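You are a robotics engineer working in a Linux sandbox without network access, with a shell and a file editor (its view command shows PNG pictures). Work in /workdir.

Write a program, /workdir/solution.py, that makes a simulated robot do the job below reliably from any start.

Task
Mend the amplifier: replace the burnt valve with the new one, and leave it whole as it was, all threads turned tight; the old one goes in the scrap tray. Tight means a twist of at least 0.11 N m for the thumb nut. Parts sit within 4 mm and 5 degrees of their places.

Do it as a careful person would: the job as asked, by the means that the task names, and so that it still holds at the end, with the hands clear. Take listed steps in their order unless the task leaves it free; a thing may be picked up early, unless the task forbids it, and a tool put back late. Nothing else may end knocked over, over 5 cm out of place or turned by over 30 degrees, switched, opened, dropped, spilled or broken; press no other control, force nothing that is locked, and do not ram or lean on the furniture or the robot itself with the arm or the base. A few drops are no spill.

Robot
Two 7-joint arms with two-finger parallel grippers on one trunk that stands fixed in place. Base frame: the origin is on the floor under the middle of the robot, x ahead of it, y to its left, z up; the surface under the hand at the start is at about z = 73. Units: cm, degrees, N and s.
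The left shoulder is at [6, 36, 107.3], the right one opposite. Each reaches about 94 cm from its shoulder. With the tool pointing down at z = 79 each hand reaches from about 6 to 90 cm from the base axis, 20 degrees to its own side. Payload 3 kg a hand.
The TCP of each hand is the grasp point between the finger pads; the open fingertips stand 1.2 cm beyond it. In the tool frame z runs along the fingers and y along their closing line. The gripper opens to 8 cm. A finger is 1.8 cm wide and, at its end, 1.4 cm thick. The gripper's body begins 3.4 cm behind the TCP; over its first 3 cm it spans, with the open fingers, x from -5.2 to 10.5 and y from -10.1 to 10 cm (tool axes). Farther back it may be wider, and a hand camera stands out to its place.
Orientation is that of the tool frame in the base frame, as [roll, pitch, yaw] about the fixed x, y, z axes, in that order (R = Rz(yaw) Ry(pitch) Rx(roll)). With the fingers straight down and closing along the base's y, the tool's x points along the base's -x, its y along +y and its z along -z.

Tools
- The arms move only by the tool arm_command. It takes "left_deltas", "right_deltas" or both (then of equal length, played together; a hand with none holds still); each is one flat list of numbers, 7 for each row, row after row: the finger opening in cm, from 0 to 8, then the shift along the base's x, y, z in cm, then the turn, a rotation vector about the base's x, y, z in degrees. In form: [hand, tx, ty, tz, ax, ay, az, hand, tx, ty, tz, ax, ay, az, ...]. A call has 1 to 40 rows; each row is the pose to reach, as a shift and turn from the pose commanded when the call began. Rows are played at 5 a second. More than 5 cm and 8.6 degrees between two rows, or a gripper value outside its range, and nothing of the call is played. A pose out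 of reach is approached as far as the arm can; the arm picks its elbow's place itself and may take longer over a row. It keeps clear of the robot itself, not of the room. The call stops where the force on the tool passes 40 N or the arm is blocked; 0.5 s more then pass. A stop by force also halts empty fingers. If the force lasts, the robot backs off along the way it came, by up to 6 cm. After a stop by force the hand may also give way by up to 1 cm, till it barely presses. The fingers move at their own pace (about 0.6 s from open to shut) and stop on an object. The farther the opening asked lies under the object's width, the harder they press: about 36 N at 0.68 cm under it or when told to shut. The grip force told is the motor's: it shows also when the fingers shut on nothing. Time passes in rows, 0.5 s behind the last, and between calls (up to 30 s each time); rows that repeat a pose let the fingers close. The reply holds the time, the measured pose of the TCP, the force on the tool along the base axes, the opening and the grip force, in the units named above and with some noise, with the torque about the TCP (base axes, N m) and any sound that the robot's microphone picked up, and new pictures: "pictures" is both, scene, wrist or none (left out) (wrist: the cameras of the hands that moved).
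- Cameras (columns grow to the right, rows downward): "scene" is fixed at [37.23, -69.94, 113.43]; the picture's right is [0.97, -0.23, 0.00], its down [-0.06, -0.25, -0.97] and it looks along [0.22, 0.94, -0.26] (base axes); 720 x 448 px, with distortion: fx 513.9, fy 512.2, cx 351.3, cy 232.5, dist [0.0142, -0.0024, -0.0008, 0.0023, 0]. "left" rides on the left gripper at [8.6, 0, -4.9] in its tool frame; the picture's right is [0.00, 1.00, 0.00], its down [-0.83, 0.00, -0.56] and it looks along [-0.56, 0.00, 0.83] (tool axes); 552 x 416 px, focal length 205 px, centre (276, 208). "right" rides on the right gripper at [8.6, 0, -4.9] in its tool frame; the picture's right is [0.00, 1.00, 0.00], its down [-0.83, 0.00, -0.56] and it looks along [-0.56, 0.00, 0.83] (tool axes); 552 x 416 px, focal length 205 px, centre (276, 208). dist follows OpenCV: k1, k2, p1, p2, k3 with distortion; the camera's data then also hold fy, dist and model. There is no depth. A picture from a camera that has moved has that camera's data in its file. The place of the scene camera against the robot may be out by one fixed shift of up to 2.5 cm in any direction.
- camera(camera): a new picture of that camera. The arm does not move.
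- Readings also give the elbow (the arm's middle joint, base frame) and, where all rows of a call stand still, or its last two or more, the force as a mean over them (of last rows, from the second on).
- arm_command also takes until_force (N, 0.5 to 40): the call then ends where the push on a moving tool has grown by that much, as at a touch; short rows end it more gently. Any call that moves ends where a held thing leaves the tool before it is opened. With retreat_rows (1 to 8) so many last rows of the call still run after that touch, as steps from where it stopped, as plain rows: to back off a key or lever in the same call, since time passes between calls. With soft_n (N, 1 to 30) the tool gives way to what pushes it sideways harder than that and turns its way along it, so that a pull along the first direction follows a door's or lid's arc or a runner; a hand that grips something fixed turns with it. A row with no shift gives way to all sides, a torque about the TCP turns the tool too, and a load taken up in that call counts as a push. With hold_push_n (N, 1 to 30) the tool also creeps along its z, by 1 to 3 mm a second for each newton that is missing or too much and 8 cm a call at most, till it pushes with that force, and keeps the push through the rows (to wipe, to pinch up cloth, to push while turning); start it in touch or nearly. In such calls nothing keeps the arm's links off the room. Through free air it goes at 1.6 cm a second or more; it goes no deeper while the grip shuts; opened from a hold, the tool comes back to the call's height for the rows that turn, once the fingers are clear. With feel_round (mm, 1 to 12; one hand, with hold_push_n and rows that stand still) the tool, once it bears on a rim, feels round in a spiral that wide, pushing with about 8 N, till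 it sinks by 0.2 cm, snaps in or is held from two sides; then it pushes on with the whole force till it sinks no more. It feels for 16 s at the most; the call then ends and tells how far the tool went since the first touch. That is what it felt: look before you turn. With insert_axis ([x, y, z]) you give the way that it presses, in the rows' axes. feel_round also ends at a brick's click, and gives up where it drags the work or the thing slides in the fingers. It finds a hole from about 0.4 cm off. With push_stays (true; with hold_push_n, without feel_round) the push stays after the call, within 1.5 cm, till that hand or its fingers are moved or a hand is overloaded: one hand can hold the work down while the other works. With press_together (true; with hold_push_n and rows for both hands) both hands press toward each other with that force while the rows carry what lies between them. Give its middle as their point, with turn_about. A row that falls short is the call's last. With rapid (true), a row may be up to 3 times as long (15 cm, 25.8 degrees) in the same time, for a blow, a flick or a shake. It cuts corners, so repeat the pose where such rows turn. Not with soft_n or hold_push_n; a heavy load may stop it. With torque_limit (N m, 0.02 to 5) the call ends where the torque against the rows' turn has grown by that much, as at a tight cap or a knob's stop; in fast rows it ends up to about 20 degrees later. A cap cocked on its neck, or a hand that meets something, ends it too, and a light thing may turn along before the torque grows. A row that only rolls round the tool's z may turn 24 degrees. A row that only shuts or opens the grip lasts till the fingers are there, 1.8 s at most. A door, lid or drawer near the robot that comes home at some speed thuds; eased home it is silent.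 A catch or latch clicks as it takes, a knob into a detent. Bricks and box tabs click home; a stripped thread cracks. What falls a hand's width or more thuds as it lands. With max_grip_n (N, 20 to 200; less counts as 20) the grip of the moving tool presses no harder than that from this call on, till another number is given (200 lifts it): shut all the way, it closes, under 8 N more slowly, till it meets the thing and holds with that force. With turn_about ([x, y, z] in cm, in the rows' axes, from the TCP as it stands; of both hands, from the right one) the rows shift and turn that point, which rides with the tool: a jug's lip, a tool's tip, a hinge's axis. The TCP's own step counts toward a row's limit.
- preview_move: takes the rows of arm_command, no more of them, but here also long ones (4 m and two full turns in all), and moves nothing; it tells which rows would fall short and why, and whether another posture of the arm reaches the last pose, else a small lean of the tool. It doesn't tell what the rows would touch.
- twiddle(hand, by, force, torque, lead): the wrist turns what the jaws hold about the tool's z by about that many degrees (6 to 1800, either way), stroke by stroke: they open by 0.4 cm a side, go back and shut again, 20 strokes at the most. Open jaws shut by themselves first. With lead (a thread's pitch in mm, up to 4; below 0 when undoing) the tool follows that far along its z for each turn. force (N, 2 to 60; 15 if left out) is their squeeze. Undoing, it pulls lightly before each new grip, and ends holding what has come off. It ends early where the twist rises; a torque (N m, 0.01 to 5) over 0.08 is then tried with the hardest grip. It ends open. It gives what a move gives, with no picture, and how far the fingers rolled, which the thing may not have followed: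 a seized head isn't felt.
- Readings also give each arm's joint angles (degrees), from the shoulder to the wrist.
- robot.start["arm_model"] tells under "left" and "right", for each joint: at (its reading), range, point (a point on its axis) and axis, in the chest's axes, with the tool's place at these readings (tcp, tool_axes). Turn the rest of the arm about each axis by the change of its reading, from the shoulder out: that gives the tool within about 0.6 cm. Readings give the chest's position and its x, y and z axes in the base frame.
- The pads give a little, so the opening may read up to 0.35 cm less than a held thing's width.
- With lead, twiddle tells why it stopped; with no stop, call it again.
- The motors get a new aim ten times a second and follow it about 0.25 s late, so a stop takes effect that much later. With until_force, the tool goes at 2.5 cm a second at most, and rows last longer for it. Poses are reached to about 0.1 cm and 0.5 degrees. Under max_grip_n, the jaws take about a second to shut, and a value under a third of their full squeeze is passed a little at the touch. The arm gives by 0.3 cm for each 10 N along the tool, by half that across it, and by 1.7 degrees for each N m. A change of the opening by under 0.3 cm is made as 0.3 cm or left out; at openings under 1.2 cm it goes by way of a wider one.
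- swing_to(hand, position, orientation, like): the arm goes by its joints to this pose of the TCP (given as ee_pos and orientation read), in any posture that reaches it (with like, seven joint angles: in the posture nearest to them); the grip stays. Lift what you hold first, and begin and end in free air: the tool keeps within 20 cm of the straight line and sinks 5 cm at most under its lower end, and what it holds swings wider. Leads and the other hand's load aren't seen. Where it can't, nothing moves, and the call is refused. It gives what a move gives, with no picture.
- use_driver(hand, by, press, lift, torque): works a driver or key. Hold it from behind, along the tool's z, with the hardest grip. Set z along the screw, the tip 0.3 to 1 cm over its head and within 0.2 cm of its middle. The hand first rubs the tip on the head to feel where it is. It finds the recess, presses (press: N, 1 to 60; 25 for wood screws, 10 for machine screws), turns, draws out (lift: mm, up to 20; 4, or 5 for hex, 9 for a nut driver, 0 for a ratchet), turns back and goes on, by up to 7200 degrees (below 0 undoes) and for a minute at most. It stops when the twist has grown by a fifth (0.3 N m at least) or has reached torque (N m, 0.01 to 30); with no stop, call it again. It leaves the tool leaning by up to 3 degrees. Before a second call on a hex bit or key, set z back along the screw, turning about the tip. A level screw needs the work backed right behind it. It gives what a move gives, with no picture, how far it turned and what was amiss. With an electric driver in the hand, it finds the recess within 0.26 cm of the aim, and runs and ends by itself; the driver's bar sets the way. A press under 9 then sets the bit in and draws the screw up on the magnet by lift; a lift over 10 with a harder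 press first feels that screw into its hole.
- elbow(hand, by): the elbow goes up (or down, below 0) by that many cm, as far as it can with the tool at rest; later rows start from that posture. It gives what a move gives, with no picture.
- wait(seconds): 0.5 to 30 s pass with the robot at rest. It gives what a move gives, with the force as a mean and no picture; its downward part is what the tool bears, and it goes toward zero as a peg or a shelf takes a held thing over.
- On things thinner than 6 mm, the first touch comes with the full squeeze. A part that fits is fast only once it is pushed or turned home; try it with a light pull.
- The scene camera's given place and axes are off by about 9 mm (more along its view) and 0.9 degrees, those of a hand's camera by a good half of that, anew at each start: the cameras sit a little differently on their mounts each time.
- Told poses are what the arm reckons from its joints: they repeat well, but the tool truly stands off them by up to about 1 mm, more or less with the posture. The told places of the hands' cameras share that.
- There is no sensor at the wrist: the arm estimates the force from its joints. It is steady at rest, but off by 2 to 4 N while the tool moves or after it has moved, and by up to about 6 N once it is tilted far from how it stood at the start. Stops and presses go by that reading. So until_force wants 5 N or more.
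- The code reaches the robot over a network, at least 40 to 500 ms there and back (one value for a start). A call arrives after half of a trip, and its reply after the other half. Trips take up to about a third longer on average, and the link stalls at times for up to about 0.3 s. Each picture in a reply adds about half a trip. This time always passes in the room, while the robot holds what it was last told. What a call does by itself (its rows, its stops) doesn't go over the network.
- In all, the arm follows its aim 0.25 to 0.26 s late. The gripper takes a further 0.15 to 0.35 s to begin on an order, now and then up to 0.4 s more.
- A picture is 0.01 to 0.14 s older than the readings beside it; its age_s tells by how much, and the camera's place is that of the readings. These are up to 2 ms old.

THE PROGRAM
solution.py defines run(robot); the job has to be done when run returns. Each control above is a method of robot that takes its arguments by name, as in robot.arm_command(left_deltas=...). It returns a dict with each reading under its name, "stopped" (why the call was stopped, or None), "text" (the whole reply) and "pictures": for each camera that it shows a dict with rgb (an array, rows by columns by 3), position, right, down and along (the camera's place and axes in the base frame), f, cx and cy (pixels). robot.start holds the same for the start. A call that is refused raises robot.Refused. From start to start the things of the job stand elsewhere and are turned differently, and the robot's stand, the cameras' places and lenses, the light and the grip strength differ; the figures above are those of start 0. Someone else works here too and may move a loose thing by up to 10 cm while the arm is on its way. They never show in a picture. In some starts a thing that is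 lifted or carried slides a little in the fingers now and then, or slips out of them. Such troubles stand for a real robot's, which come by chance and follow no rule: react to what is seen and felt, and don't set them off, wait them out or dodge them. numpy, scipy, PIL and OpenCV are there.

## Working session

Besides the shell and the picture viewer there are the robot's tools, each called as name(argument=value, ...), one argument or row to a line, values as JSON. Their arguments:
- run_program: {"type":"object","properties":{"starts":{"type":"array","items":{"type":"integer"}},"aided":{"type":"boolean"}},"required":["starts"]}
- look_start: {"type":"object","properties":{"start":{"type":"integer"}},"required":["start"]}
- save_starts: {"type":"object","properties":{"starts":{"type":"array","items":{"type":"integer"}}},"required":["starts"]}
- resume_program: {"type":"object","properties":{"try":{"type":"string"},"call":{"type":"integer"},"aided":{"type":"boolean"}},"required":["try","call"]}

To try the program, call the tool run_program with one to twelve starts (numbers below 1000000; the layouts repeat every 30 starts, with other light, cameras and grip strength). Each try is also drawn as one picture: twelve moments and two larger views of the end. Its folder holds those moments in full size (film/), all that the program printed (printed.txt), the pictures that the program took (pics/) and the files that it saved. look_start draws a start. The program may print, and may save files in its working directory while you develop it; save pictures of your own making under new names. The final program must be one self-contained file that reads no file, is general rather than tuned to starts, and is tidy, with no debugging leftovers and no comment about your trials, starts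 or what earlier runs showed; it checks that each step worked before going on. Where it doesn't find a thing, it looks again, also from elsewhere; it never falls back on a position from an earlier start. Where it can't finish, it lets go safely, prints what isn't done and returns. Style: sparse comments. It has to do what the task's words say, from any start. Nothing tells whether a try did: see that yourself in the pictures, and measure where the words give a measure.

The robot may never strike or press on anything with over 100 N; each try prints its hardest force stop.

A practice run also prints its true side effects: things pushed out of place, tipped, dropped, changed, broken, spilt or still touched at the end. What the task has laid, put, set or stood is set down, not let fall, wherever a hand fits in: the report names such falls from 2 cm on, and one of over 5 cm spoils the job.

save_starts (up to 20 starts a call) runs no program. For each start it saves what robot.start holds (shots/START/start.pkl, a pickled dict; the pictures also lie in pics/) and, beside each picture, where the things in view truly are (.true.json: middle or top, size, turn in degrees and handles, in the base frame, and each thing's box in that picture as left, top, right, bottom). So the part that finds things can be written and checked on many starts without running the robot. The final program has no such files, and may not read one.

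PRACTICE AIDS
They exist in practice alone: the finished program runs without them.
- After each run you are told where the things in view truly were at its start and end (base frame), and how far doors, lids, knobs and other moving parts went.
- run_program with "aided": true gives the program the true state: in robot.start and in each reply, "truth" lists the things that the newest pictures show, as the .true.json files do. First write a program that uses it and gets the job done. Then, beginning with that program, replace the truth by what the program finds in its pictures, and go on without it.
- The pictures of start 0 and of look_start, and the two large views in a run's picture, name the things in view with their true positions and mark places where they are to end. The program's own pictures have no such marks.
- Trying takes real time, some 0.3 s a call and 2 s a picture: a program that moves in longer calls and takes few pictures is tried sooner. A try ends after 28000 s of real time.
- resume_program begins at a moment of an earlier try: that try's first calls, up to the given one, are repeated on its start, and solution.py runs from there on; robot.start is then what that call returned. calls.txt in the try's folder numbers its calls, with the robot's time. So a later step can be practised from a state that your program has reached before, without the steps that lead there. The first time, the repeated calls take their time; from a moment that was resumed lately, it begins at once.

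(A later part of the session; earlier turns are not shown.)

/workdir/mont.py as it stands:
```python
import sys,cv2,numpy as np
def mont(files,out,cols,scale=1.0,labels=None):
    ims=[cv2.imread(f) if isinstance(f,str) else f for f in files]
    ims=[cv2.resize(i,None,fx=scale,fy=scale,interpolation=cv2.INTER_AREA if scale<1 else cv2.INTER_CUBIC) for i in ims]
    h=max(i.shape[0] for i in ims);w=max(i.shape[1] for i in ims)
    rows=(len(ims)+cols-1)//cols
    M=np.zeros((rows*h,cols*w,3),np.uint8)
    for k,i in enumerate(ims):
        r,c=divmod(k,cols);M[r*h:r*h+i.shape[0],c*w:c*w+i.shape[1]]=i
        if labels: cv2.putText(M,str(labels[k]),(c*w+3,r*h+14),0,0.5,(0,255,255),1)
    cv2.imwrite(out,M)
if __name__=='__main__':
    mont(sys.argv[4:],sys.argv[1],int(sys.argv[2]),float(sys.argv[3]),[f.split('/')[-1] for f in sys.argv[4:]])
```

run_program(
  starts=[1056,1057,1058,1059,1060,1061,1062,1063,1064,1065,1066,1067],
)

```text
start 1056: the program ran to its end; ended at 1568 s after 683 calls; force stops 0; side effects: none; picture: runs/081_start1056/film.png
truly, at the start (base frame, cm): valve cage middle [58.6, 19.0, 85.5], turned -90.0 degrees; valve middle [58.6, 20.2, 83.3], turned -90.0 degrees; valve middle [42.1, 7.0, 74.5], turned 56.0 degrees; thumb nut middle [55.8, 27.8, 89.5], turned -90.0 degrees; thumb nut middle [61.4, 27.8, 89.5], turned -90.0 degrees; thumb nut middle [55.8, 10.2, 89.5], turned -90.0 degrees; thumb nut middle [61.4, 10.2, 89.5], turned -90.0 degrees; burnt valve middle [58.6, 14.4, 83.3], turned -90.0 degrees; scrap top [68.3, -4.0, 73.4], turned -90.0 degrees; covered pickup middle [56.8, -17.3, 74.2], turned -94.0 degrees; open-coil pickup middle [56.8, -24.5, 74.2], turned -87.0 degrees; valve holder middle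 [55.3, -2.5, 73.9], turned -90.0 degrees; scrap tray middle [68.3, -4.0, 74.6], turned -90.0 degrees; tailpiece middle [71.3, -18.0, 73.7], turned -93.0 degrees; guitar bridge middle [70.8, -24.5, 73.6], turned -86.0 degrees; saddle box middle [52.1, 65.0, 73.8], turned -94.0 degrees
truly, at the end (base frame, cm): valve cage middle [58.6, 18.9, 85.5], turned -90.0 degrees; valve middle [58.6, 20.2, 83.3], turned -90.0 degrees; valve middle [58.6, 14.4, 83.3], turned -170.0 degrees; thumb nut middle [55.7, 27.8, 89.5], turned -127.0 degrees; thumb nut middle [61.3, 27.8, 89.5], turned -114.0 degrees; thumb nut middle [55.8, 10.2, 89.5], turned -108.0 degrees; thumb nut middle [61.4, 10.2, 89.5], turned -108.0 degrees; burnt valve middle [68.4, -3.8, 74.9], turned -1.0 degrees; scrap top [68.2, -4.0, 73.4], turned -90.0 degrees; guitar body middle [65.7, -53.0, 77.0], turned -90.0 degrees; open-coil pickup middle [56.8, -24.5, 74.2], turned -87.0 degrees; valve amp middle [61.1, 19.0, 81.4], turned -90.0 degrees
truly, parts that move: brown parts box right side turns from 90 (shut) to 0 (open) degrees: 0 at the start, 0 to 0 on the way, 0 at the end; brown parts box right back ear turns from 90 (shut) to 0 (open) degrees: 0 at the start, 0 to 0 on the way, 0 at the end; brown parts box right front ear turns from 90 (shut) to 0 (open) degrees: -0 at the start, -0 to -0 on the way, -0 at the end; brown parts box right lid wing turns from 90 (shut) to 0 (open) degrees: 0 at the start, 0 to 0 on the way, 0 at the end
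Setback: the thumb nut slipped out of the fingers
Setback: the thumb nut is no longer where it was seen
The amplifier is mended.

start 1057: the program ran to its end; ended at 1513 s after 611 calls; force stops 0; side effects: none; picture: runs/081_start1057/film.png
truly, at the start (base frame, cm): valve cage middle [58.6, 9.0, 85.5], turned -90.0 degrees; valve middle [58.6, 10.2, 83.3], turned -90.0 degrees; valve middle [43.3, -17.5, 74.6], turned -167.0 degrees; thumb nut middle [55.8, 17.8, 89.5], turned -90.0 degrees; thumb nut middle [61.4, 17.8, 89.5], turned -90.0 degrees; thumb nut middle [55.8, 0.2, 89.5], turned -90.0 degrees; thumb nut middle [61.4, 0.2, 89.5], turned -90.0 degrees; burnt valve middle [58.6, 4.4, 83.3], turned -90.0 degrees; scrap top [68.3, -14.0, 73.4], turned -90.0 degrees; covered pickup middle [56.8, -27.3, 74.2], turned -94.0 degrees; open-coil pickup middle [56.8, -34.5, 74.2], turned -87.0 degrees; tailpiece middle [71.3, -28.0, 73.7], turned -93.0 degrees; guitar bridge middle [70.8, -34.5, 73.6], turned -86.0 degrees; scrap tray middle [68.3, -14.0, 74.6], turned -90.0 degrees; valve amp middle [61.1, 9.0, 81.4], turned -90.0 degrees; valve holder middle [55.3, -12.5, 73.9], turned -90.0 degrees
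truly, at the end (base frame, cm): valve cage middle [58.6, 8.9, 85.5], turned -90.0 degrees; valve middle [58.6, 10.2, 83.3], turned -90.0 degrees; valve middle [58.6, 4.4, 83.3], turned 153.0 degrees; thumb nut middle [55.8, 17.8, 89.5], turned -109.0 degrees; thumb nut middle [61.4, 17.8, 89.5], turned -113.0 degrees; thumb nut middle [55.8, 0.2, 89.5], turned -116.0 degrees; thumb nut middle [61.4, 0.2, 89.5], turned -124.0 degrees; burnt valve middle [68.2, -13.8, 74.9], turned 1.0 degrees; scrap top [68.4, -14.0, 73.4], turned -90.0 degrees; open-coil pickup middle [56.8, -34.5, 74.2], turned -87.0 degrees; covered pickup middle [56.8, -27.3, 74.2], turned -94.0 degrees; guitar body middle [65.7, -63.0, 77.0], turned -90.0 degrees; guitar bridge middle [70.8, -34.5, 73.6], turned -86.0 degrees
truly, parts that move: brown parts box right side turns from 90 (shut) to 0 (open) degrees: 0 at the start, 0 to 0 on the way, 0 at the end; brown parts box right back ear turns from 90 (shut) to 0 (open) degrees: 0 at the start, 0 to 0 on the way, 0 at the end
The amplifier is mended.

start 1058: the program ran to its end; ended at 1404 s after 596 calls; force stops 0; side effects: none; picture: runs/081_start1058/film.png
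truly, at the start (base frame, cm): valve cage middle [58.6, 4.0, 85.5], turned -90.0 degrees; valve middle [58.6, 5.2, 83.3], turned -90.0 degrees; valve middle [45.0, -7.4, 74.5], turned 120.0 degrees; thumb nut middle [55.8, 12.8, 89.5], turned -90.0 degrees; thumb nut middle [61.4, 12.8, 89.5], turned -90.0 degrees; thumb nut middle [55.8, -4.8, 89.5], turned -90.0 degrees; thumb nut middle [61.4, -4.8, 89.5], turned -90.0 degrees; burnt valve middle [58.6, -0.6, 83.3], turned -90.0 degrees; scrap top [68.3, -19.0, 73.4], turned -90.0 degrees; valve amp middle [61.2, 4.0, 81.4], turned -90.0 degrees; covered pickup middle [56.8, -32.3, 74.2], turned -94.0 degrees; valve holder middle [55.3, -17.5, 73.9], turned -90.0 degrees; scrap tray middle [68.3, -19.0, 74.6], turned -90.0 degrees; open-coil pickup middle [56.8, -39.5, 74.2], turned -87.0 degrees
truly, at the end (base frame, cm): valve cage middle [58.5, 4.0, 85.5], turned -90.0 degrees; valve middle [58.6, 5.2, 83.3], turned -90.0 degrees; valve middle [58.6, -0.6, 83.3], turned 171.0 degrees; thumb nut middle [55.7, 12.8, 89.5], turned -115.0 degrees; thumb nut middle [61.3, 12.8, 89.5], turned -110.0 degrees; thumb nut middle [55.8, -4.8, 89.5], turned -124.0 degrees; thumb nut middle [61.4, -4.8, 89.5], turned -107.0 degrees; burnt valve middle [68.7, -18.8, 74.9], turned 0.0 degrees; scrap top [68.4, -19.0, 73.4], turned -90.0 degrees; open-coil pickup middle [56.8, -39.5, 74.2], turned -87.0 degrees; covered pickup middle [56.8, -32.3, 74.2], turned -94.0 degrees; guitar body middle [65.7, -68.0, 77.0], turned -90.0 degrees; guitar bridge middle [70.8, -39.5, 73.6], turned -86.0 degrees
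truly, parts that move: brown parts box right side turns from 90 (shut) to 0 (open) degrees: 0 at the start, 0 to 0 on the way, 0 at the end; brown parts box right back ear turns from 90 (shut) to 0 (open) degrees: 0 at the start, 0 to 0 on the way, 0 at the end; brown parts box right front ear turns from 90 (shut) to 0 (open) degrees: -0 at the start, -0 to -0 on the way, -0 at the end
Setback: the thumb nut is no longer where it was seen
The amplifier is mended.

start 1059: the program ran to its end; ended at 1384 s after 598 calls; force stops 0; side effects: none; picture: runs/081_start1059/film.png
truly, at the start (base frame, cm): valve cage middle [58.6, 4.0, 85.5], turned -90.0 degrees; valve middle [58.6, 5.2, 83.3], turned -90.0 degrees; valve middle [43.1, -15.4, 74.6], turned 127.0 degrees; thumb nut middle [55.8, 12.8, 89.5], turned -90.0 degrees; thumb nut middle [61.4, 12.8, 89.5], turned -90.0 degrees; thumb nut middle [55.8, -4.8, 89.5], turned -90.0 degrees; thumb nut middle [61.4, -4.8, 89.5], turned -90.0 degrees; burnt valve middle [58.6, -0.6, 83.3], turned -90.0 degrees; scrap top [68.3, -19.0, 73.4], turned -90.0 degrees; valve amp middle [61.1, 4.0, 81.4], turned -90.0 degrees; covered pickup middle [56.8, -32.3, 74.2], turned -94.0 degrees; valve holder middle [55.3, -17.5, 73.9], turned -90.0 degrees; scrap tray middle [68.3, -19.0, 74.6], turned -90.0 degrees; open-coil pickup middle [56.8, -39.5, 74.2], turned -87.0 degrees; tailpiece middle [71.3, -33.0, 73.7], turned -93.0 degrees
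truly, at the end (base frame, cm): valve cage middle [58.6, 4.0, 85.5], turned -90.0 degrees; valve middle [58.6, 5.2, 83.3], turned -90.0 degrees; valve middle [58.6, -0.6, 83.3], turned -180.0 degrees; thumb nut middle [55.8, 12.8, 89.5], turned -116.0 degrees; thumb nut middle [61.4, 12.8, 89.5], turned -108.0 degrees; thumb nut middle [55.8, -4.8, 89.5], turned -117.0 degrees; thumb nut middle [61.4, -4.8, 89.5], turned -103.0 degrees; burnt valve middle [68.7, -18.9, 74.9], turned 0.0 degrees; scrap top [68.6, -19.0, 73.4], turned -89.0 degrees; saddle box middle [52.1, 50.0, 73.8], turned -94.0 degrees; open-coil pickup middle [56.8, -39.5, 74.2], turned -87.0 degrees; jack box middle [59.7, 49.8, 73.9], turned -87.0 degrees; pick tin middle [52.3, 59.5, 73.8], turned -85.0 degrees; covered pickup middle [56.8, -32.3, 74.2], turned -94.0 degrees; pin box middle [59.9, 59.2, 73.8], turned -96.0 degrees; brown parts box right side middle [44.9, 68.9, 73.1], turned to 0.0 degrees (shut 90.0, open 0.0)
truly, parts that move: brown parts box right side turns from 90 (shut) to 0 (open) degrees: 0 at the start, 0 to 0 on the way, 0 at the end; brown parts box right back ear turns from 90 (shut) to 0 (open) degrees: 0 at the start, 0 to 0 on the way, 0 at the end; brown parts box right front ear turns from 90 (shut) to 0 (open) degrees: -0 at the start, -0 to -0 on the way, -0 at the end
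Setback: the thumb nut slipped out of the fingers
The amplifier is mended.

start 1060: the program ran to its end; ended at 1479 s after 599 calls; force stops 0; side effects: none; picture: runs/081_start1060/film.png
truly, at the start (base frame, cm): valve cage middle [68.6, -1.0, 85.5], turned -90.0 degrees; valve middle [68.6, 0.2, 83.3], turned -90.0 degrees; valve middle [58.6, -19.1, 74.5], turned -177.0 degrees; thumb nut middle [65.8, 7.8, 89.5], turned -90.0 degrees; thumb nut middle [71.4, 7.8, 89.5], turned -90.0 degrees; thumb nut middle [65.8, -9.8, 89.5], turned -90.0 degrees; thumb nut middle [71.4, -9.8, 89.5], turned -90.0 degrees; burnt valve middle [68.6, -5.6, 83.3], turned -90.0 degrees; scrap top [78.3, -24.0, 73.4], turned -90.0 degrees; valve amp middle [71.2, -1.0, 81.4], turned -90.0 degrees; valve holder middle [65.3, -22.5, 73.9], turned -90.0 degrees
truly, at the end (base frame, cm): valve cage middle [68.6, -1.0, 85.5], turned -90.0 degrees; valve middle [68.6, 0.2, 83.3], turned -90.0 degrees; valve middle [68.6, -5.6, 83.3], turned -172.0 degrees; thumb nut middle [65.8, 7.8, 89.5], turned -121.0 degrees; thumb nut middle [71.4, 7.8, 89.5], turned -122.0 degrees; thumb nut middle [65.8, -9.8, 89.5], turned -113.0 degrees; thumb nut middle [71.4, -9.8, 89.5], turned -110.0 degrees; burnt valve middle [78.5, -23.8, 74.9], turned 0.0 degrees; scrap top [78.2, -24.1, 73.4], turned -90.0 degrees; saddle box middle [62.1, 45.0, 73.8], turned -94.0 degrees; brown parts box right front ear middle [45.4, 63.9, 73.1], turned to -0.0 degrees (shut 90.0, open 0.0); pick tin middle [62.3, 54.5, 73.8], turned -85.0 degrees; open-coil pickup middle [66.8, -44.5, 74.2], turned -87.0 degrees; brown parts box right side middle [54.9, 63.9, 73.1], turned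 to 0.0 degrees (shut 90.0, open 0.0); covered pickup middle [66.8, -37.3, 74.2], turned -94.0 degrees; jack box middle [69.7, 44.8, 73.9], turned -87.0 degrees
truly, parts that move: brown parts box right front ear turns from 90 (shut) to 0 (open) degrees: -0 at the start, -0 to -0 on the way, -0 at the end; brown parts box right side turns from 90 (shut) to 0 (open) degrees: 0 at the start, 0 to 0 on the way, 0 at the end; brown parts box right back ear turns from 90 (shut) to 0 (open) degrees: 0 at the start, 0 to 0 on the way, 0 at the end
The amplifier is mended.

start 1061: the program ran to its end; ended at 1377 s after 611 calls; force stops 0; side effects: none; picture: runs/081_start1061/film.png
truly, at the start (base frame, cm): valve cage middle [58.6, 9.0, 85.5], turned -90.0 degrees; valve middle [58.6, 10.2, 83.3], turned -90.0 degrees; valve middle [45.5, -11.3, 74.5], turned -154.0 degrees; thumb nut middle [55.8, 17.8, 89.5], turned -90.0 degrees; thumb nut middle [61.4, 17.8, 89.5], turned -90.0 degrees; thumb nut middle [55.8, 0.2, 89.5], turned -90.0 degrees; thumb nut middle [61.4, 0.2, 89.5], turned -90.0 degrees; burnt valve middle [58.6, 4.4, 83.3], turned -90.0 degrees; scrap top [68.3, -14.0, 73.4], turned -90.0 degrees; valve amp middle [61.1, 9.0, 81.4], turned -90.0 degrees; valve holder middle [55.3, -12.5, 73.9], turned -90.0 degrees; covered pickup middle [56.8, -27.3, 74.2], turned -94.0 degrees; scrap tray middle [68.3, -14.0, 74.6], turned -90.0 degrees
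truly, at the end (base frame, cm): valve cage middle [58.6, 8.9, 85.5], turned -90.0 degrees; valve middle [58.5, 10.2, 83.3], turned -90.0 degrees; valve middle [58.5, 4.4, 83.3], turned -170.0 degrees; thumb nut middle [55.7, 17.8, 89.5], turned -112.0 degrees; thumb nut middle [61.3, 17.8, 89.5], turned -111.0 degrees; thumb nut middle [55.8, 0.2, 89.5], turned -111.0 degrees; thumb nut middle [61.4, 0.2, 89.5], turned -103.0 degrees; burnt valve middle [68.4, -14.0, 75.0], turned 2.0 degrees; scrap top [68.3, -14.1, 73.4], turned -90.0 degrees; open-coil pickup middle [56.8, -34.5, 74.2], turned -87.0 degrees; covered pickup middle [56.8, -27.3, 74.2], turned -94.0 degrees; guitar body middle [65.7, -63.0, 77.0], turned -90.0 degrees; guitar bridge middle [70.8, -34.5, 73.6], turned -86.0 degrees
truly, parts that move: brown parts box right side turns from 90 (shut) to 0 (open) degrees: 0 at the start, 0 to 0 on the way, 0 at the end; brown parts box right back ear turns from 90 (shut) to 0 (open) degrees: 0 at the start, 0 to 0 on the way, 0 at the end; brown parts box right front ear turns from 90 (shut) to 0 (open) degrees: -0 at the start, -0 to -0 on the way, -0 at the end; brown parts box right lid wing turns from 90 (shut) to 0 (open) degrees: 0 at the start, 0 to 0 on the way, 0 at the end
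Setback: the valve damper is no longer where it was seen
The amplifier is mended.

start 1062: the program ran to its end; ended at 1613 s after 684 calls; force stops 0; side effects: none; picture: runs/081_start1062/film.png
truly, at the start (base frame, cm): valve cage middle [58.6, 9.0, 85.5], turned -90.0 degrees; valve middle [58.6, 10.2, 83.3], turned -90.0 degrees; valve middle [42.4, 9.7, 74.5], turned -147.0 degrees; thumb nut middle [55.8, 17.8, 89.5], turned -90.0 degrees; thumb nut middle [61.4, 17.8, 89.5], turned -90.0 degrees; thumb nut middle [55.8, 0.2, 89.5], turned -90.0 degrees; thumb nut middle [61.4, 0.2, 89.5], turned -90.0 degrees; burnt valve middle [58.6, 4.4, 83.3], turned -90.0 degrees; scrap top [68.3, -14.0, 73.4], turned -90.0 degrees; covered pickup middle [56.8, -27.3, 74.2], turned -94.0 degrees; open-coil pickup middle [56.8, -34.5, 74.2], turned -87.0 degrees; tailpiece middle [71.3, -28.0, 73.7], turned -93.0 degrees; scrap tray middle [68.3, -14.0, 74.6], turned -90.0 degrees; valve holder middle [55.3, -12.5, 73.9], turned -90.0 degrees; guitar bridge middle [70.8, -34.5, 73.6], turned -86.0 degrees; valve amp middle [61.1, 9.0, 81.4], turned -90.0 degrees
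truly, at the end (base frame, cm): valve cage middle [58.6, 9.0, 85.5], turned -90.0 degrees; valve middle [58.6, 10.2, 83.3], turned -90.0 degrees; valve middle [58.6, 4.4, 83.3], turned -171.0 degrees; thumb nut middle [55.8, 17.8, 89.5], turned -112.0 degrees; thumb nut middle [61.4, 17.8, 89.5], turned -114.0 degrees; thumb nut middle [61.4, 0.2, 89.5], turned -116.0 degrees; burnt valve middle [68.6, -13.8, 74.9], turned 3.0 degrees; scrap top [68.5, -14.0, 73.4], turned -90.0 degrees; open-coil pickup middle [56.8, -34.5, 74.2], turned -87.0 degrees; covered pickup middle [56.8, -27.3, 74.2], turned -94.0 degrees; guitar body middle [65.7, -63.0, 77.0], turned -90.0 degrees; guitar bridge middle [70.8, -34.5, 73.6], turned -86.0 degrees
truly, parts that move: brown parts box right side turns from 90 (shut) to 0 (open) degrees: 0 at the start, 0 to 0 on the way, 0 at the end; brown parts box right back ear turns from 90 (shut) to 0 (open) degrees: 0 at the start, 0 to 0 on the way, 0 at the end; brown parts box right front ear turns from 90 (shut) to 0 (open) degrees: -0 at the start, -0 to -0 on the way, -0 at the end
Setback: a thumb nut does not feel tight
The amplifier is mended.

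start 1063: the program ran to its end; ended at 1429 s after 603 calls; force stops 0; side effects: none; picture: runs/081_start1063/film.png
truly, at the start (base frame, cm): valve cage middle [58.6, 9.0, 85.5], turned -90.0 degrees; valve middle [58.6, 10.2, 83.3], turned -90.0 degrees; valve middle [44.3, 12.5, 74.5], turned -150.0 degrees; thumb nut middle [55.8, 17.8, 89.5], turned -90.0 degrees; thumb nut middle [61.4, 17.8, 89.5], turned -90.0 degrees; thumb nut middle [55.8, 0.2, 89.5], turned -90.0 degrees; thumb nut middle [61.4, 0.2, 89.5], turned -90.0 degrees; burnt valve middle [58.6, 4.4, 83.3], turned -90.0 degrees; scrap top [68.3, -14.0, 73.4], turned -90.0 degrees; scrap tray middle [68.3, -14.0, 74.6], turned -90.0 degrees; covered pickup middle [56.8, -27.3, 74.2], turned -94.0 degrees; tailpiece middle [71.3, -28.0, 73.7], turned -93.0 degrees; valve holder middle [55.3, -12.5, 73.9], turned -90.0 degrees; open-coil pickup middle [56.8, -34.5, 74.2], turned -87.0 degrees; guitar bridge middle [70.8, -34.5, 73.6], turned -86.0 degrees; valve amp middle [61.1, 9.0, 81.4], turned -90.0 degrees
truly, at the end (base frame, cm): valve cage middle [58.6, 9.1, 85.5], turned -90.0 degrees; valve middle [58.6, 10.2, 83.3], turned -90.0 degrees; valve middle [58.6, 4.4, 83.3], turned -173.0 degrees; thumb nut middle [55.8, 17.8, 89.5], turned -112.0 degrees; thumb nut middle [61.4, 17.8, 89.5], turned -113.0 degrees; thumb nut middle [55.8, 0.2, 89.5], turned -117.0 degrees; thumb nut middle [61.4, 0.2, 89.5], turned -112.0 degrees; burnt valve middle [68.7, -13.8, 74.9], turned 0.0 degrees; scrap top [68.3, -14.0, 73.4], turned -90.0 degrees; saddle box middle [52.1, 55.0, 73.8], turned -94.0 degrees; open-coil pickup middle [56.8, -34.5, 74.2], turned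 -87.0 degrees; jack box middle [59.7, 54.8, 73.9], turned -87.0 degrees; pick tin middle [52.3, 64.5, 73.8], turned -85.0 degrees; covered pickup middle [56.8, -27.3, 74.2], turned -94.0 degrees; guitar body middle [65.7, -63.0, 77.0], turned -90.0 degrees; pin box middle [59.9, 64.2, 73.8], turned -96.0 degrees
truly, parts that move: brown parts box right side turns from 90 (shut) to 0 (open) degrees: 0 at the start, 0 to 0 on the way, 0 at the end; brown parts box right front ear turns from 90 (shut) to 0 (open) degrees: -0 at the start, -0 to -0 on the way, -0 at the end; brown parts box right back ear turns from 90 (shut) to 0 (open) degrees: 0 at the start, 0 to 0 on the way, 0 at the end
The amplifier is mended.

start 1064: the program ran to its end; ended at 1670 s after 649 calls; force stops 0; side effects: none; picture: runs/081_start1064/film.png
truly, at the start (base frame, cm): valve cage middle [58.6, 9.0, 85.5], turned -90.0 degrees; valve middle [36.4, -14.4, 74.5], turned 141.0 degrees; thumb nut middle [55.8, 17.8, 89.5], turned -90.0 degrees; thumb nut middle [61.4, 17.8, 89.5], turned -90.0 degrees; thumb nut middle [55.8, 0.2, 89.5], turned -90.0 degrees; thumb nut middle [61.4, 0.2, 89.5], turned -90.0 degrees; burnt valve middle [58.6, 4.4, 83.3], turned -90.0 degrees; scrap top [68.3, -14.0, 73.4], turned -90.0 degrees; scrap tray middle [68.3, -14.0, 74.6], turned -90.0 degrees; covered pickup middle [56.8, -27.3, 74.2], turned -94.0 degrees; valve holder middle [55.3, -12.5, 73.9], turned -90.0 degrees; tailpiece middle [71.3, -28.0, 73.7], turned -93.0 degrees
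truly, at the end (base frame, cm): valve cage middle [58.5, 8.9, 85.5], turned -90.0 degrees; valve middle [58.5, 4.4, 83.3], turned -171.0 degrees; thumb nut middle [55.7, 17.8, 89.5], turned -113.0 degrees; thumb nut middle [61.3, 17.8, 89.5], turned -109.0 degrees; thumb nut middle [55.7, 0.2, 89.5], turned -121.0 degrees; thumb nut middle [61.3, 0.2, 89.5], turned -107.0 degrees; burnt valve middle [68.7, -13.9, 74.9], turned 0.0 degrees; scrap top [68.3, -14.0, 73.4], turned -90.0 degrees; saddle box middle [52.1, 55.0, 73.8], turned -94.0 degrees; open-coil pickup middle [56.8, -34.5, 74.2], turned -87.0 degrees; jack box middle [59.7, 54.8, 73.9], turned -87.0 degrees; pick tin middle [52.3, 64.5, 73.8], turned -85.0 degrees; covered pickup middle [56.8, -27.3, 74.2], turned -94.0 degrees; guitar body middle [65.7, -63.0, 77.0], turned -90.0 degrees; pin box middle [59.9, 64.2, 73.8], turned -96.0 degrees; brown parts box right side middle [44.9, 73.9, 73.1], turned to 0.0 degrees (shut 90.0, open 0.0)
truly, parts that move: brown parts box right side turns from 90 (shut) to 0 (open) degrees: 0 at the start, 0 to 0 on the way, 0 at the end; brown parts box right back ear turns from 90 (shut) to 0 (open) degrees: 0 at the start, 0 to 0 on the way, 0 at the end; brown parts box right lid wing turns from 90 (shut) to 0 (open) degrees: 0 at the start, 0 to 0 on the way, 0 at the end; brown parts box right front ear turns from 90 (shut) to 0 (open) degrees: -0 at the start, -0 to -0 on the way, -0 at the end
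Setback: the thumb nut slipped out of the fingers
The amplifier is mended.

start 1065: the program ran to its end; ended at 1452 s after 640 calls; force stops 0; side effects: none; picture: runs/081_start1065/film.png
truly, at the start (base frame, cm): valve cage middle [58.6, 9.0, 85.5], turned -90.0 degrees; valve middle [45.5, -0.7, 74.6], turned 11.0 degrees; thumb nut middle [55.8, 17.8, 89.5], turned -90.0 degrees; thumb nut middle [61.4, 17.8, 89.5], turned -90.0 degrees; thumb nut middle [55.8, 0.2, 89.5], turned -90.0 degrees; thumb nut middle [61.4, 0.2, 89.5], turned -90.0 degrees; burnt valve middle [58.6, 4.4, 83.3], turned -90.0 degrees; scrap top [68.3, -14.0, 73.4], turned -90.0 degrees; covered pickup middle [56.8, -27.3, 74.2], turned -94.0 degrees; valve holder middle [55.3, -12.5, 73.9], turned -90.0 degrees; scrap tray middle [68.3, -14.0, 74.6], turned -90.0 degrees; open-coil pickup middle [56.8, -34.5, 74.2], turned -87.0 degrees; tailpiece middle [71.3, -28.0, 73.7], turned -93.0 degrees; guitar bridge middle [70.8, -34.5, 73.6], turned -86.0 degrees; valve amp middle [61.1, 9.0, 81.4], turned -90.0 degrees
truly, at the end (base frame, cm): valve cage middle [58.6, 9.0, 85.5], turned -90.0 degrees; valve middle [58.6, 4.4, 83.3], turned -179.0 degrees; thumb nut middle [55.7, 17.8, 89.5], turned -137.0 degrees; thumb nut middle [61.3, 17.8, 89.5], turned -110.0 degrees; thumb nut middle [61.4, 0.2, 89.5], turned -106.0 degrees; burnt valve middle [68.8, -13.9, 74.9], turned -1.0 degrees; scrap top [68.4, -14.0, 73.4], turned -90.0 degrees; saddle box middle [52.1, 55.0, 73.8], turned -94.0 degrees; open-coil pickup middle [56.8, -34.5, 74.2], turned -87.0 degrees; jack box middle [59.7, 54.8, 73.9], turned -87.0 degrees; pick tin middle [52.3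, 64.5, 73.8], turned -85.0 degrees; covered pickup middle [56.8, -27.3, 74.2], turned -94.0 degrees; guitar body middle [65.7, -63.0, 77.0], turned -90.0 degrees; pin box middle [59.9, 64.2, 73.8], turned -96.0 degrees; guitar bridge middle [70.8, -34.5, 73.6], turned -86.0 degrees; brown parts box right side middle [44.9, 73.9, 73.1], turned to 0.0 degrees (shut 90.0, open 0.0)
truly, parts that move: brown parts box right side turns from 90 (shut) to 0 (open) degrees: 0 at the start, 0 to 0 on the way, 0 at the end; brown parts box right back ear turns from 90 (shut) to 0 (open) degrees: 0 at the start, 0 to 0 on the way, 0 at the end; brown parts box right lid wing turns from 90 (shut) to 0 (open) degrees: 0 at the start, 0 to 0 on the way, 0 at the end; brown parts box right front ear turns from 90 (shut) to 0 (open) degrees: -0 at the start, -0 to -0 on the way, -0 at the end
Setback: the thumb nut slipped out of the fingers
Setback: a thumb nut did not find its stud
The amplifier is mended.

start 1066: the program ran to its end; ended at 1383 s after 608 calls; force stops 0; side effects: none; picture: runs/081_start1066/film.png
truly, at the start (base frame, cm): valve cage middle [58.6, 14.0, 85.5], turned -90.0 degrees; valve middle [58.6, 15.2, 83.3], turned -90.0 degrees; valve middle [47.3, 5.5, 74.5], turned 130.0 degrees; thumb nut middle [55.8, 22.8, 89.5], turned -90.0 degrees; thumb nut middle [61.4, 22.8, 89.5], turned -90.0 degrees; thumb nut middle [55.8, 5.2, 89.5], turned -90.0 degrees; thumb nut middle [61.4, 5.2, 89.5], turned -90.0 degrees; burnt valve middle [58.6, 9.4, 83.3], turned -90.0 degrees; scrap top [68.3, -9.0, 73.4], turned -90.0 degrees; valve amp middle [61.1, 14.0, 81.4], turned -90.0 degrees; scrap tray middle [68.3, -9.0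, 74.6], turned -90.0 degrees; valve holder middle [55.3, -7.5, 73.9], turned -90.0 degrees
truly, at the end (base frame, cm): valve cage middle [58.5, 14.0, 85.5], turned -90.0 degrees; thumb nut middle [55.7, 22.8, 89.5], turned -107.0 degrees; thumb nut middle [61.3, 22.8, 89.5], turned -108.0 degrees; thumb nut middle [61.3, 5.2, 89.5], turned -120.0 degrees; burnt valve middle [68.6, -8.9, 74.9], turned 0.0 degrees; scrap top [68.3, -9.0, 73.4], turned -90.0 degrees; open-coil pickup middle [56.8, -29.5, 74.2], turned -87.0 degrees; guitar body middle [65.7, -58.0, 77.0], turned -90.0 degrees; covered pickup middle [56.8, -22.3, 74.2], turned -94.0 degrees
truly, parts that move: brown parts box right side turns from 90 (shut) to 0 (open) degrees: 0 at the start, 0 to 0 on the way, 0 at the end; brown parts box right back ear turns from 90 (shut) to 0 (open) degrees: 0 at the start, 0 to 0 on the way, 0 at the end; brown parts box right front ear turns from 90 (shut) to 0 (open) degrees: -0 at the start, -0 to -0 on the way, -0 at the end; brown parts box right lid wing turns from 90 (shut) to 0 (open) degrees: 0 at the start, 0 to 0 on the way, 0 at the end
The amplifier is mended.

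start 1067: the program ran to its end; ended at 1439 s after 618 calls; force stops 0; side effects: none; picture: runs/081_start1067/film.png
truly, at the start (base frame, cm): valve cage middle [63.6, 14.0, 85.5], turned -90.0 degrees; valve middle [63.6, 15.2, 83.3], turned -90.0 degrees; valve middle [50.4, 18.6, 74.5], turned -149.0 degrees; thumb nut middle [60.8, 22.8, 89.5], turned -90.0 degrees; thumb nut middle [66.4, 22.8, 89.5], turned -90.0 degrees; thumb nut middle [60.8, 5.2, 89.5], turned -90.0 degrees; thumb nut middle [66.4, 5.2, 89.5], turned -90.0 degrees; burnt valve middle [63.6, 9.4, 83.3], turned -90.0 degrees; scrap top [73.3, -9.0, 73.4], turned -90.0 degrees; covered pickup middle [61.8, -22.3, 74.2], turned -94.0 degrees; valve holder middle [60.3, -7.5, 73.9], turned -90.0 degrees; open-coil pickup middle [61.8, -29.5, 74.2], turned -87.0 degrees; valve amp middle [66.2, 14.0, 81.4], turned -90.0 degrees; scrap tray middle [73.3, -9.0, 74.6], turned -90.0 degrees; tailpiece middle [76.3, -23.0, 73.7], turned -93.0 degrees; leaflet middle [87.8, 25.2, 86.3], turned -86.0 degrees
truly, at the end (base frame, cm): valve cage middle [63.6, 14.0, 85.5], turned -90.0 degrees; valve middle [63.6, 15.2, 83.3], turned -90.0 degrees; valve middle [63.6, 9.4, 83.3], turned -170.0 degrees; thumb nut middle [60.7, 22.8, 89.5], turned -97.0 degrees; thumb nut middle [66.3, 22.8, 89.5], turned -122.0 degrees; thumb nut middle [60.8, 5.2, 89.5], turned -102.0 degrees; burnt valve middle [73.0, -8.7, 74.9], turned 1.0 degrees; scrap top [73.3, -9.0, 73.4], turned -90.0 degrees; open-coil pickup middle [61.8, -29.5, 74.2], turned -87.0 degrees; jack box middle [64.7, 59.8, 73.9], turned -87.0 degrees; guitar body middle [70.7, -58.0, 77.0], turned -90.0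 degrees; covered pickup middle [61.8, -22.3, 74.2], turned -94.0 degrees
truly, parts that move: brown parts box right side turns from 90 (shut) to 0 (open) degrees: 0 at the start, 0 to 0 on the way, 0 at the end; brown parts box right back ear turns from 90 (shut) to 0 (open) degrees: 0 at the start, 0 to 0 on the way, 0 at the end; brown parts box right lid wing turns from 90 (shut) to 0 (open) degrees: 0 at the start, 0 to 0 on the way, 0 at the end
Setback: the thumb nut is no longer where it was seen
The amplifier is mended.
```

```bash
cd /workdir && cmp solution.py v/solution_081.py && echo same; ls runs/081_start1062 runs/081_start1062/film; for s in 1062 1065 1066 1067; do echo == $s; ls runs/081_start$s/pics | grep png | tail -6; cat runs/081_start$s/printed.txt; done
```

```text
same
runs/081_start1062:
calls.txt
film
film.png
pics
printed.txt
solution.py

runs/081_start1062/film:
00_0s.png
01_51s.png
02_90s.png
03_147s.png
04_243s.png
05_384s.png
06_534s.png
07_734s.png
08_913s.png
09_1133s.png
10_1327s.png
11_1613s.png
== 1062
613_right.png
617_right.png
622_right.png
625_right.png
634_right.png
695_right.png
Setback: a thumb nut does not feel tight
The amplifier is mended.
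== 1065
645_right.png
649_right.png
653_right.png
658_right.png
660_right.png
668_right.png
Setback: the thumb nut slipped out of the fingers
Setback: a thumb nut did not find its stud
The amplifier is mended.
== 1066
611_right.png
614_right.png
618_right.png
623_right.png
625_right.png
634_right.png
The amplifier is mended.
== 1067
624_right.png
627_right.png
631_right.png
636_right.png
638_right.png
647_right.png
Setback: the thumb nut is no longer where it was seen
The amplifier is mended.
```

View /workdir/runs/081_start1062/film.png

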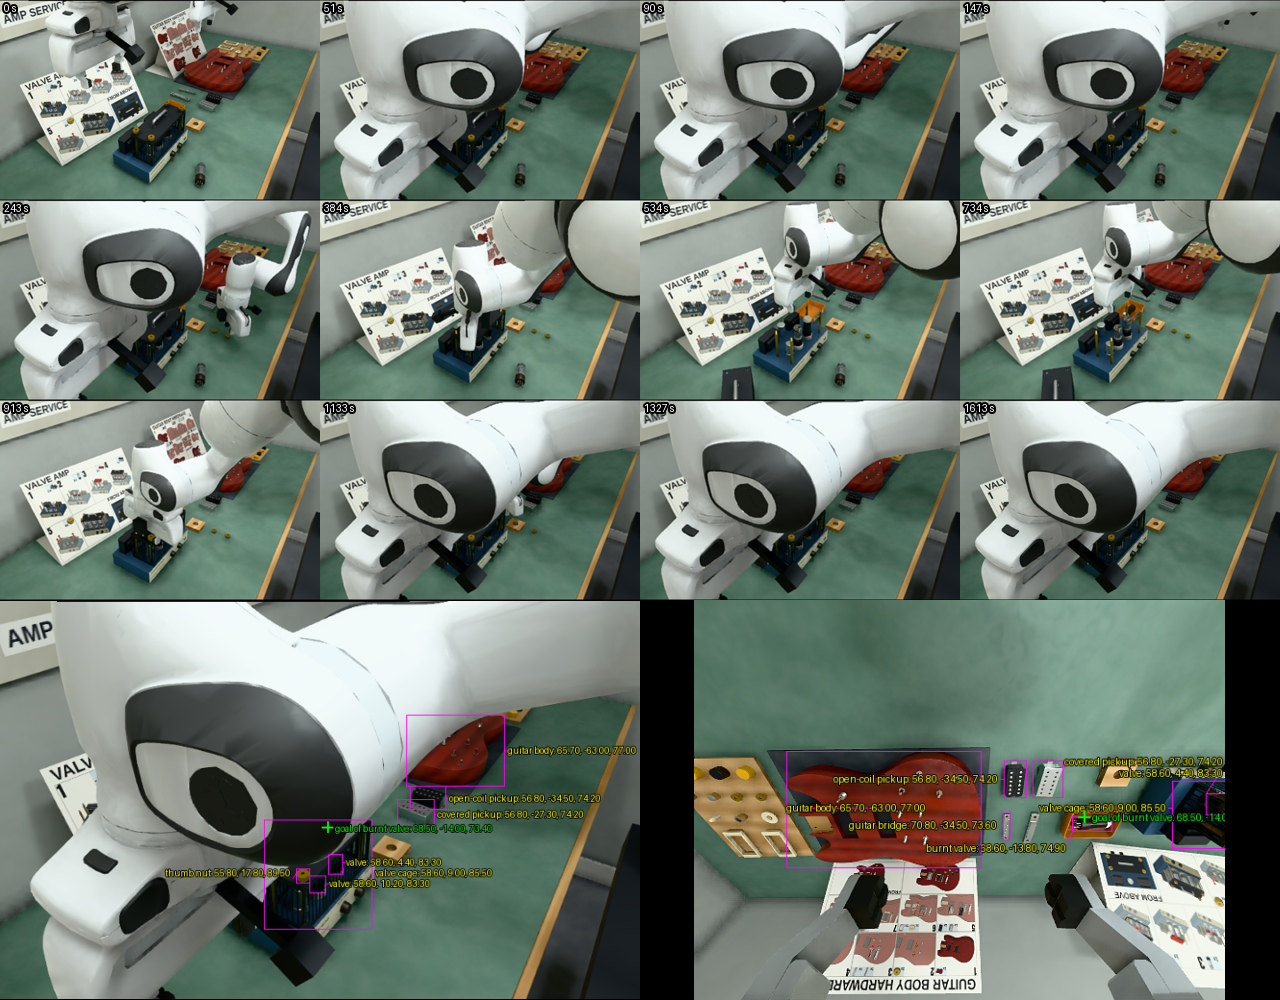

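```bash
cd /workdir && python3 mont.py /tmp/fin.png 2 1.3 runs/081_start1062/pics/695_right.png runs/081_start1065/pics/668_right.png runs/081_start1066/pics/634_right.png runs/081_start1067/pics/647_right.png; tail -75 runs/081_start1062/calls.txt | cut -c1-200; grep -n "def tighten" -A48 solution.py
```

```text
610 1388.6 s arm_command
611 1393.4 s arm_command
612 1394.8 s arm_command
613 1398.0 s arm_command
614 1399.6 s arm_command
615 1402.9 s arm_command
616 1404.1 s arm_command
617 1406.5 s arm_command
618 1408.1 s arm_command
619 1416.7 s arm_command
620 1418.0 s arm_command
621 1421.2 s arm_command
622 1422.8 s arm_command
623 1431.8 s arm_command
624 1433.0 s arm_command
625 1434.2 s arm_command
626 1435.6 s arm_command
627 1437.6 s arm_command
628 1438.8 s arm_command
629 1442.3 s wait
630 1443.3 s arm_command
631 1444.7 s arm_command
632 1447.1 s arm_command
633 1447.2 s camera
634 1452.3 s arm_command
635 1453.3 s arm_command
636 1454.7 s arm_command
637 1460.7 s arm_command
638 1466.9 s arm_command
639 1472.9 s arm_command
640 1478.9 s arm_command
641 1485.1 s arm_command
642 1491.1 s arm_command
643 1497.2 s arm_command
644 1503.4 s arm_command
645 1509.4 s arm_command
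646 1515.4 s arm_command
647 1518.8 s arm_command
648 1521.0 s arm_command
649 1524.5 s arm_command
650 1526.1 s arm_command
651 1531.0 s arm_command
652 1532.6 s arm_command
653 1536.0 s arm_command
654 1537.6 s arm_command
655 1542.4 s arm_command
656 1543.8 s arm_command
657 1546.6 s arm_command
658 1548.2 s arm_command
659 1549.2 s arm_command
660 1550.6 s arm_command
661 1551.8 s arm_command
662 1553.4 s arm_command
663 1562.0 s arm_command
664 1563.2 s arm_command
665 1566.4 s arm_command
666 1568.0 s arm_command
667 1577.7 s arm_command
668 1578.9 s arm_command
669 1585.1 s arm_command
670 1586.7 s arm_command
671 1588.9 s arm_command
672 1590.3 s arm_command
673 1592.1 s arm_command
674 1593.7 s arm_command
675 1595.8 s arm_command
676 1596.9 s arm_command
677 1598.1 s arm_command
678 1599.5 s arm_command
679 1601.5 s arm_command
680 1602.7 s arm_command
681 1606.3 s wait
682 1607.3 s arm_command
683 1608.7 s arm_command
684 1612.8 s arm_command
1052:    def tighten(self, axis):
1053-        """Firm strokes till two in a row find the nut fast, as the torque reading is rough; tells whether they do."""
1054-        stops = 0
1055-        for _ in range(8):
1056-            stops = stops + 1 if self.firm_stroke(axis) else 0
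1057-            if stops == 2 or self.gap < 1.6:
1058-                break
1059-        return stops == 2
1060-
1061-    def stroke_start(self, way, axis):
1062-        return self.facing(axis, -130 if way * self.sign > 0 else 100)
1063-
1064-    def look(self):
1065-        return View(self.robot.camera(camera=self.side)["pictures"][self.side], self.pos, self.mount)
1066-
1067-    def contorted(self):
1068-        """Whether elbow or wrist have swung far from the posture that the camera was calibrated in."""
1069-        return abs(self.joints[2] - self.joints[0]) > 90 or abs(self.joints[4]) > 110
1070-
1071-    def swing(self, pos, rot, like):
1072-        angles = list(Rotation.from_matrix(rot).as_euler("xyz", degrees=True))
1073-        self.read(self.robot.swing_to(hand=self.side, position=list(pos), orientation=angles, like=like), anew=True)
1074-
1075-    def unwind(self):
1076-        """If the wrist has flipped over, lift the hand in as many goes as it takes and swing the wrist back."""
1077-        if abs(self.joints[4]) > 140:
1078-            for _ in range(30):
1079-                self.aim, self.aim_rot = self.pos, self.rot
1080-                if self.pos[2] > 103 or self.move(level(self.pos, 104)):
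1081-                    break
1082-            *upper, twist, bend, roll = self.joints
1083-            with suppress(self.robot.Refused):
1084-                self.swing(self.pos, self.rot, [*upper, twist - np.copysign(180, twist), -bend, wrap(roll + 225) - 45])
1085-
1086-    def rest(self):
1087-        pos = np.array([45, 46.0 * self.sign, 108])
1088-        with suppress(Setback):
1089-            if norm(self.aim - pos) > 1:
1090-                self.travel(pos, upright(0), 8.0)
1091-        with suppress(Setback):
1092-            if self.pos[2] < 105:
1093-                self.go(level(self.pos, 108), self.rot)
1094-        if norm(self.pos - pos) > 1 or self.contorted():
1095-            self.unwind()
1096-            self.swing(pos, upright(0), [-20, -25, 5, 140, 0, 60, -15])
1097-
1098-
1099-# The job
1100-
```

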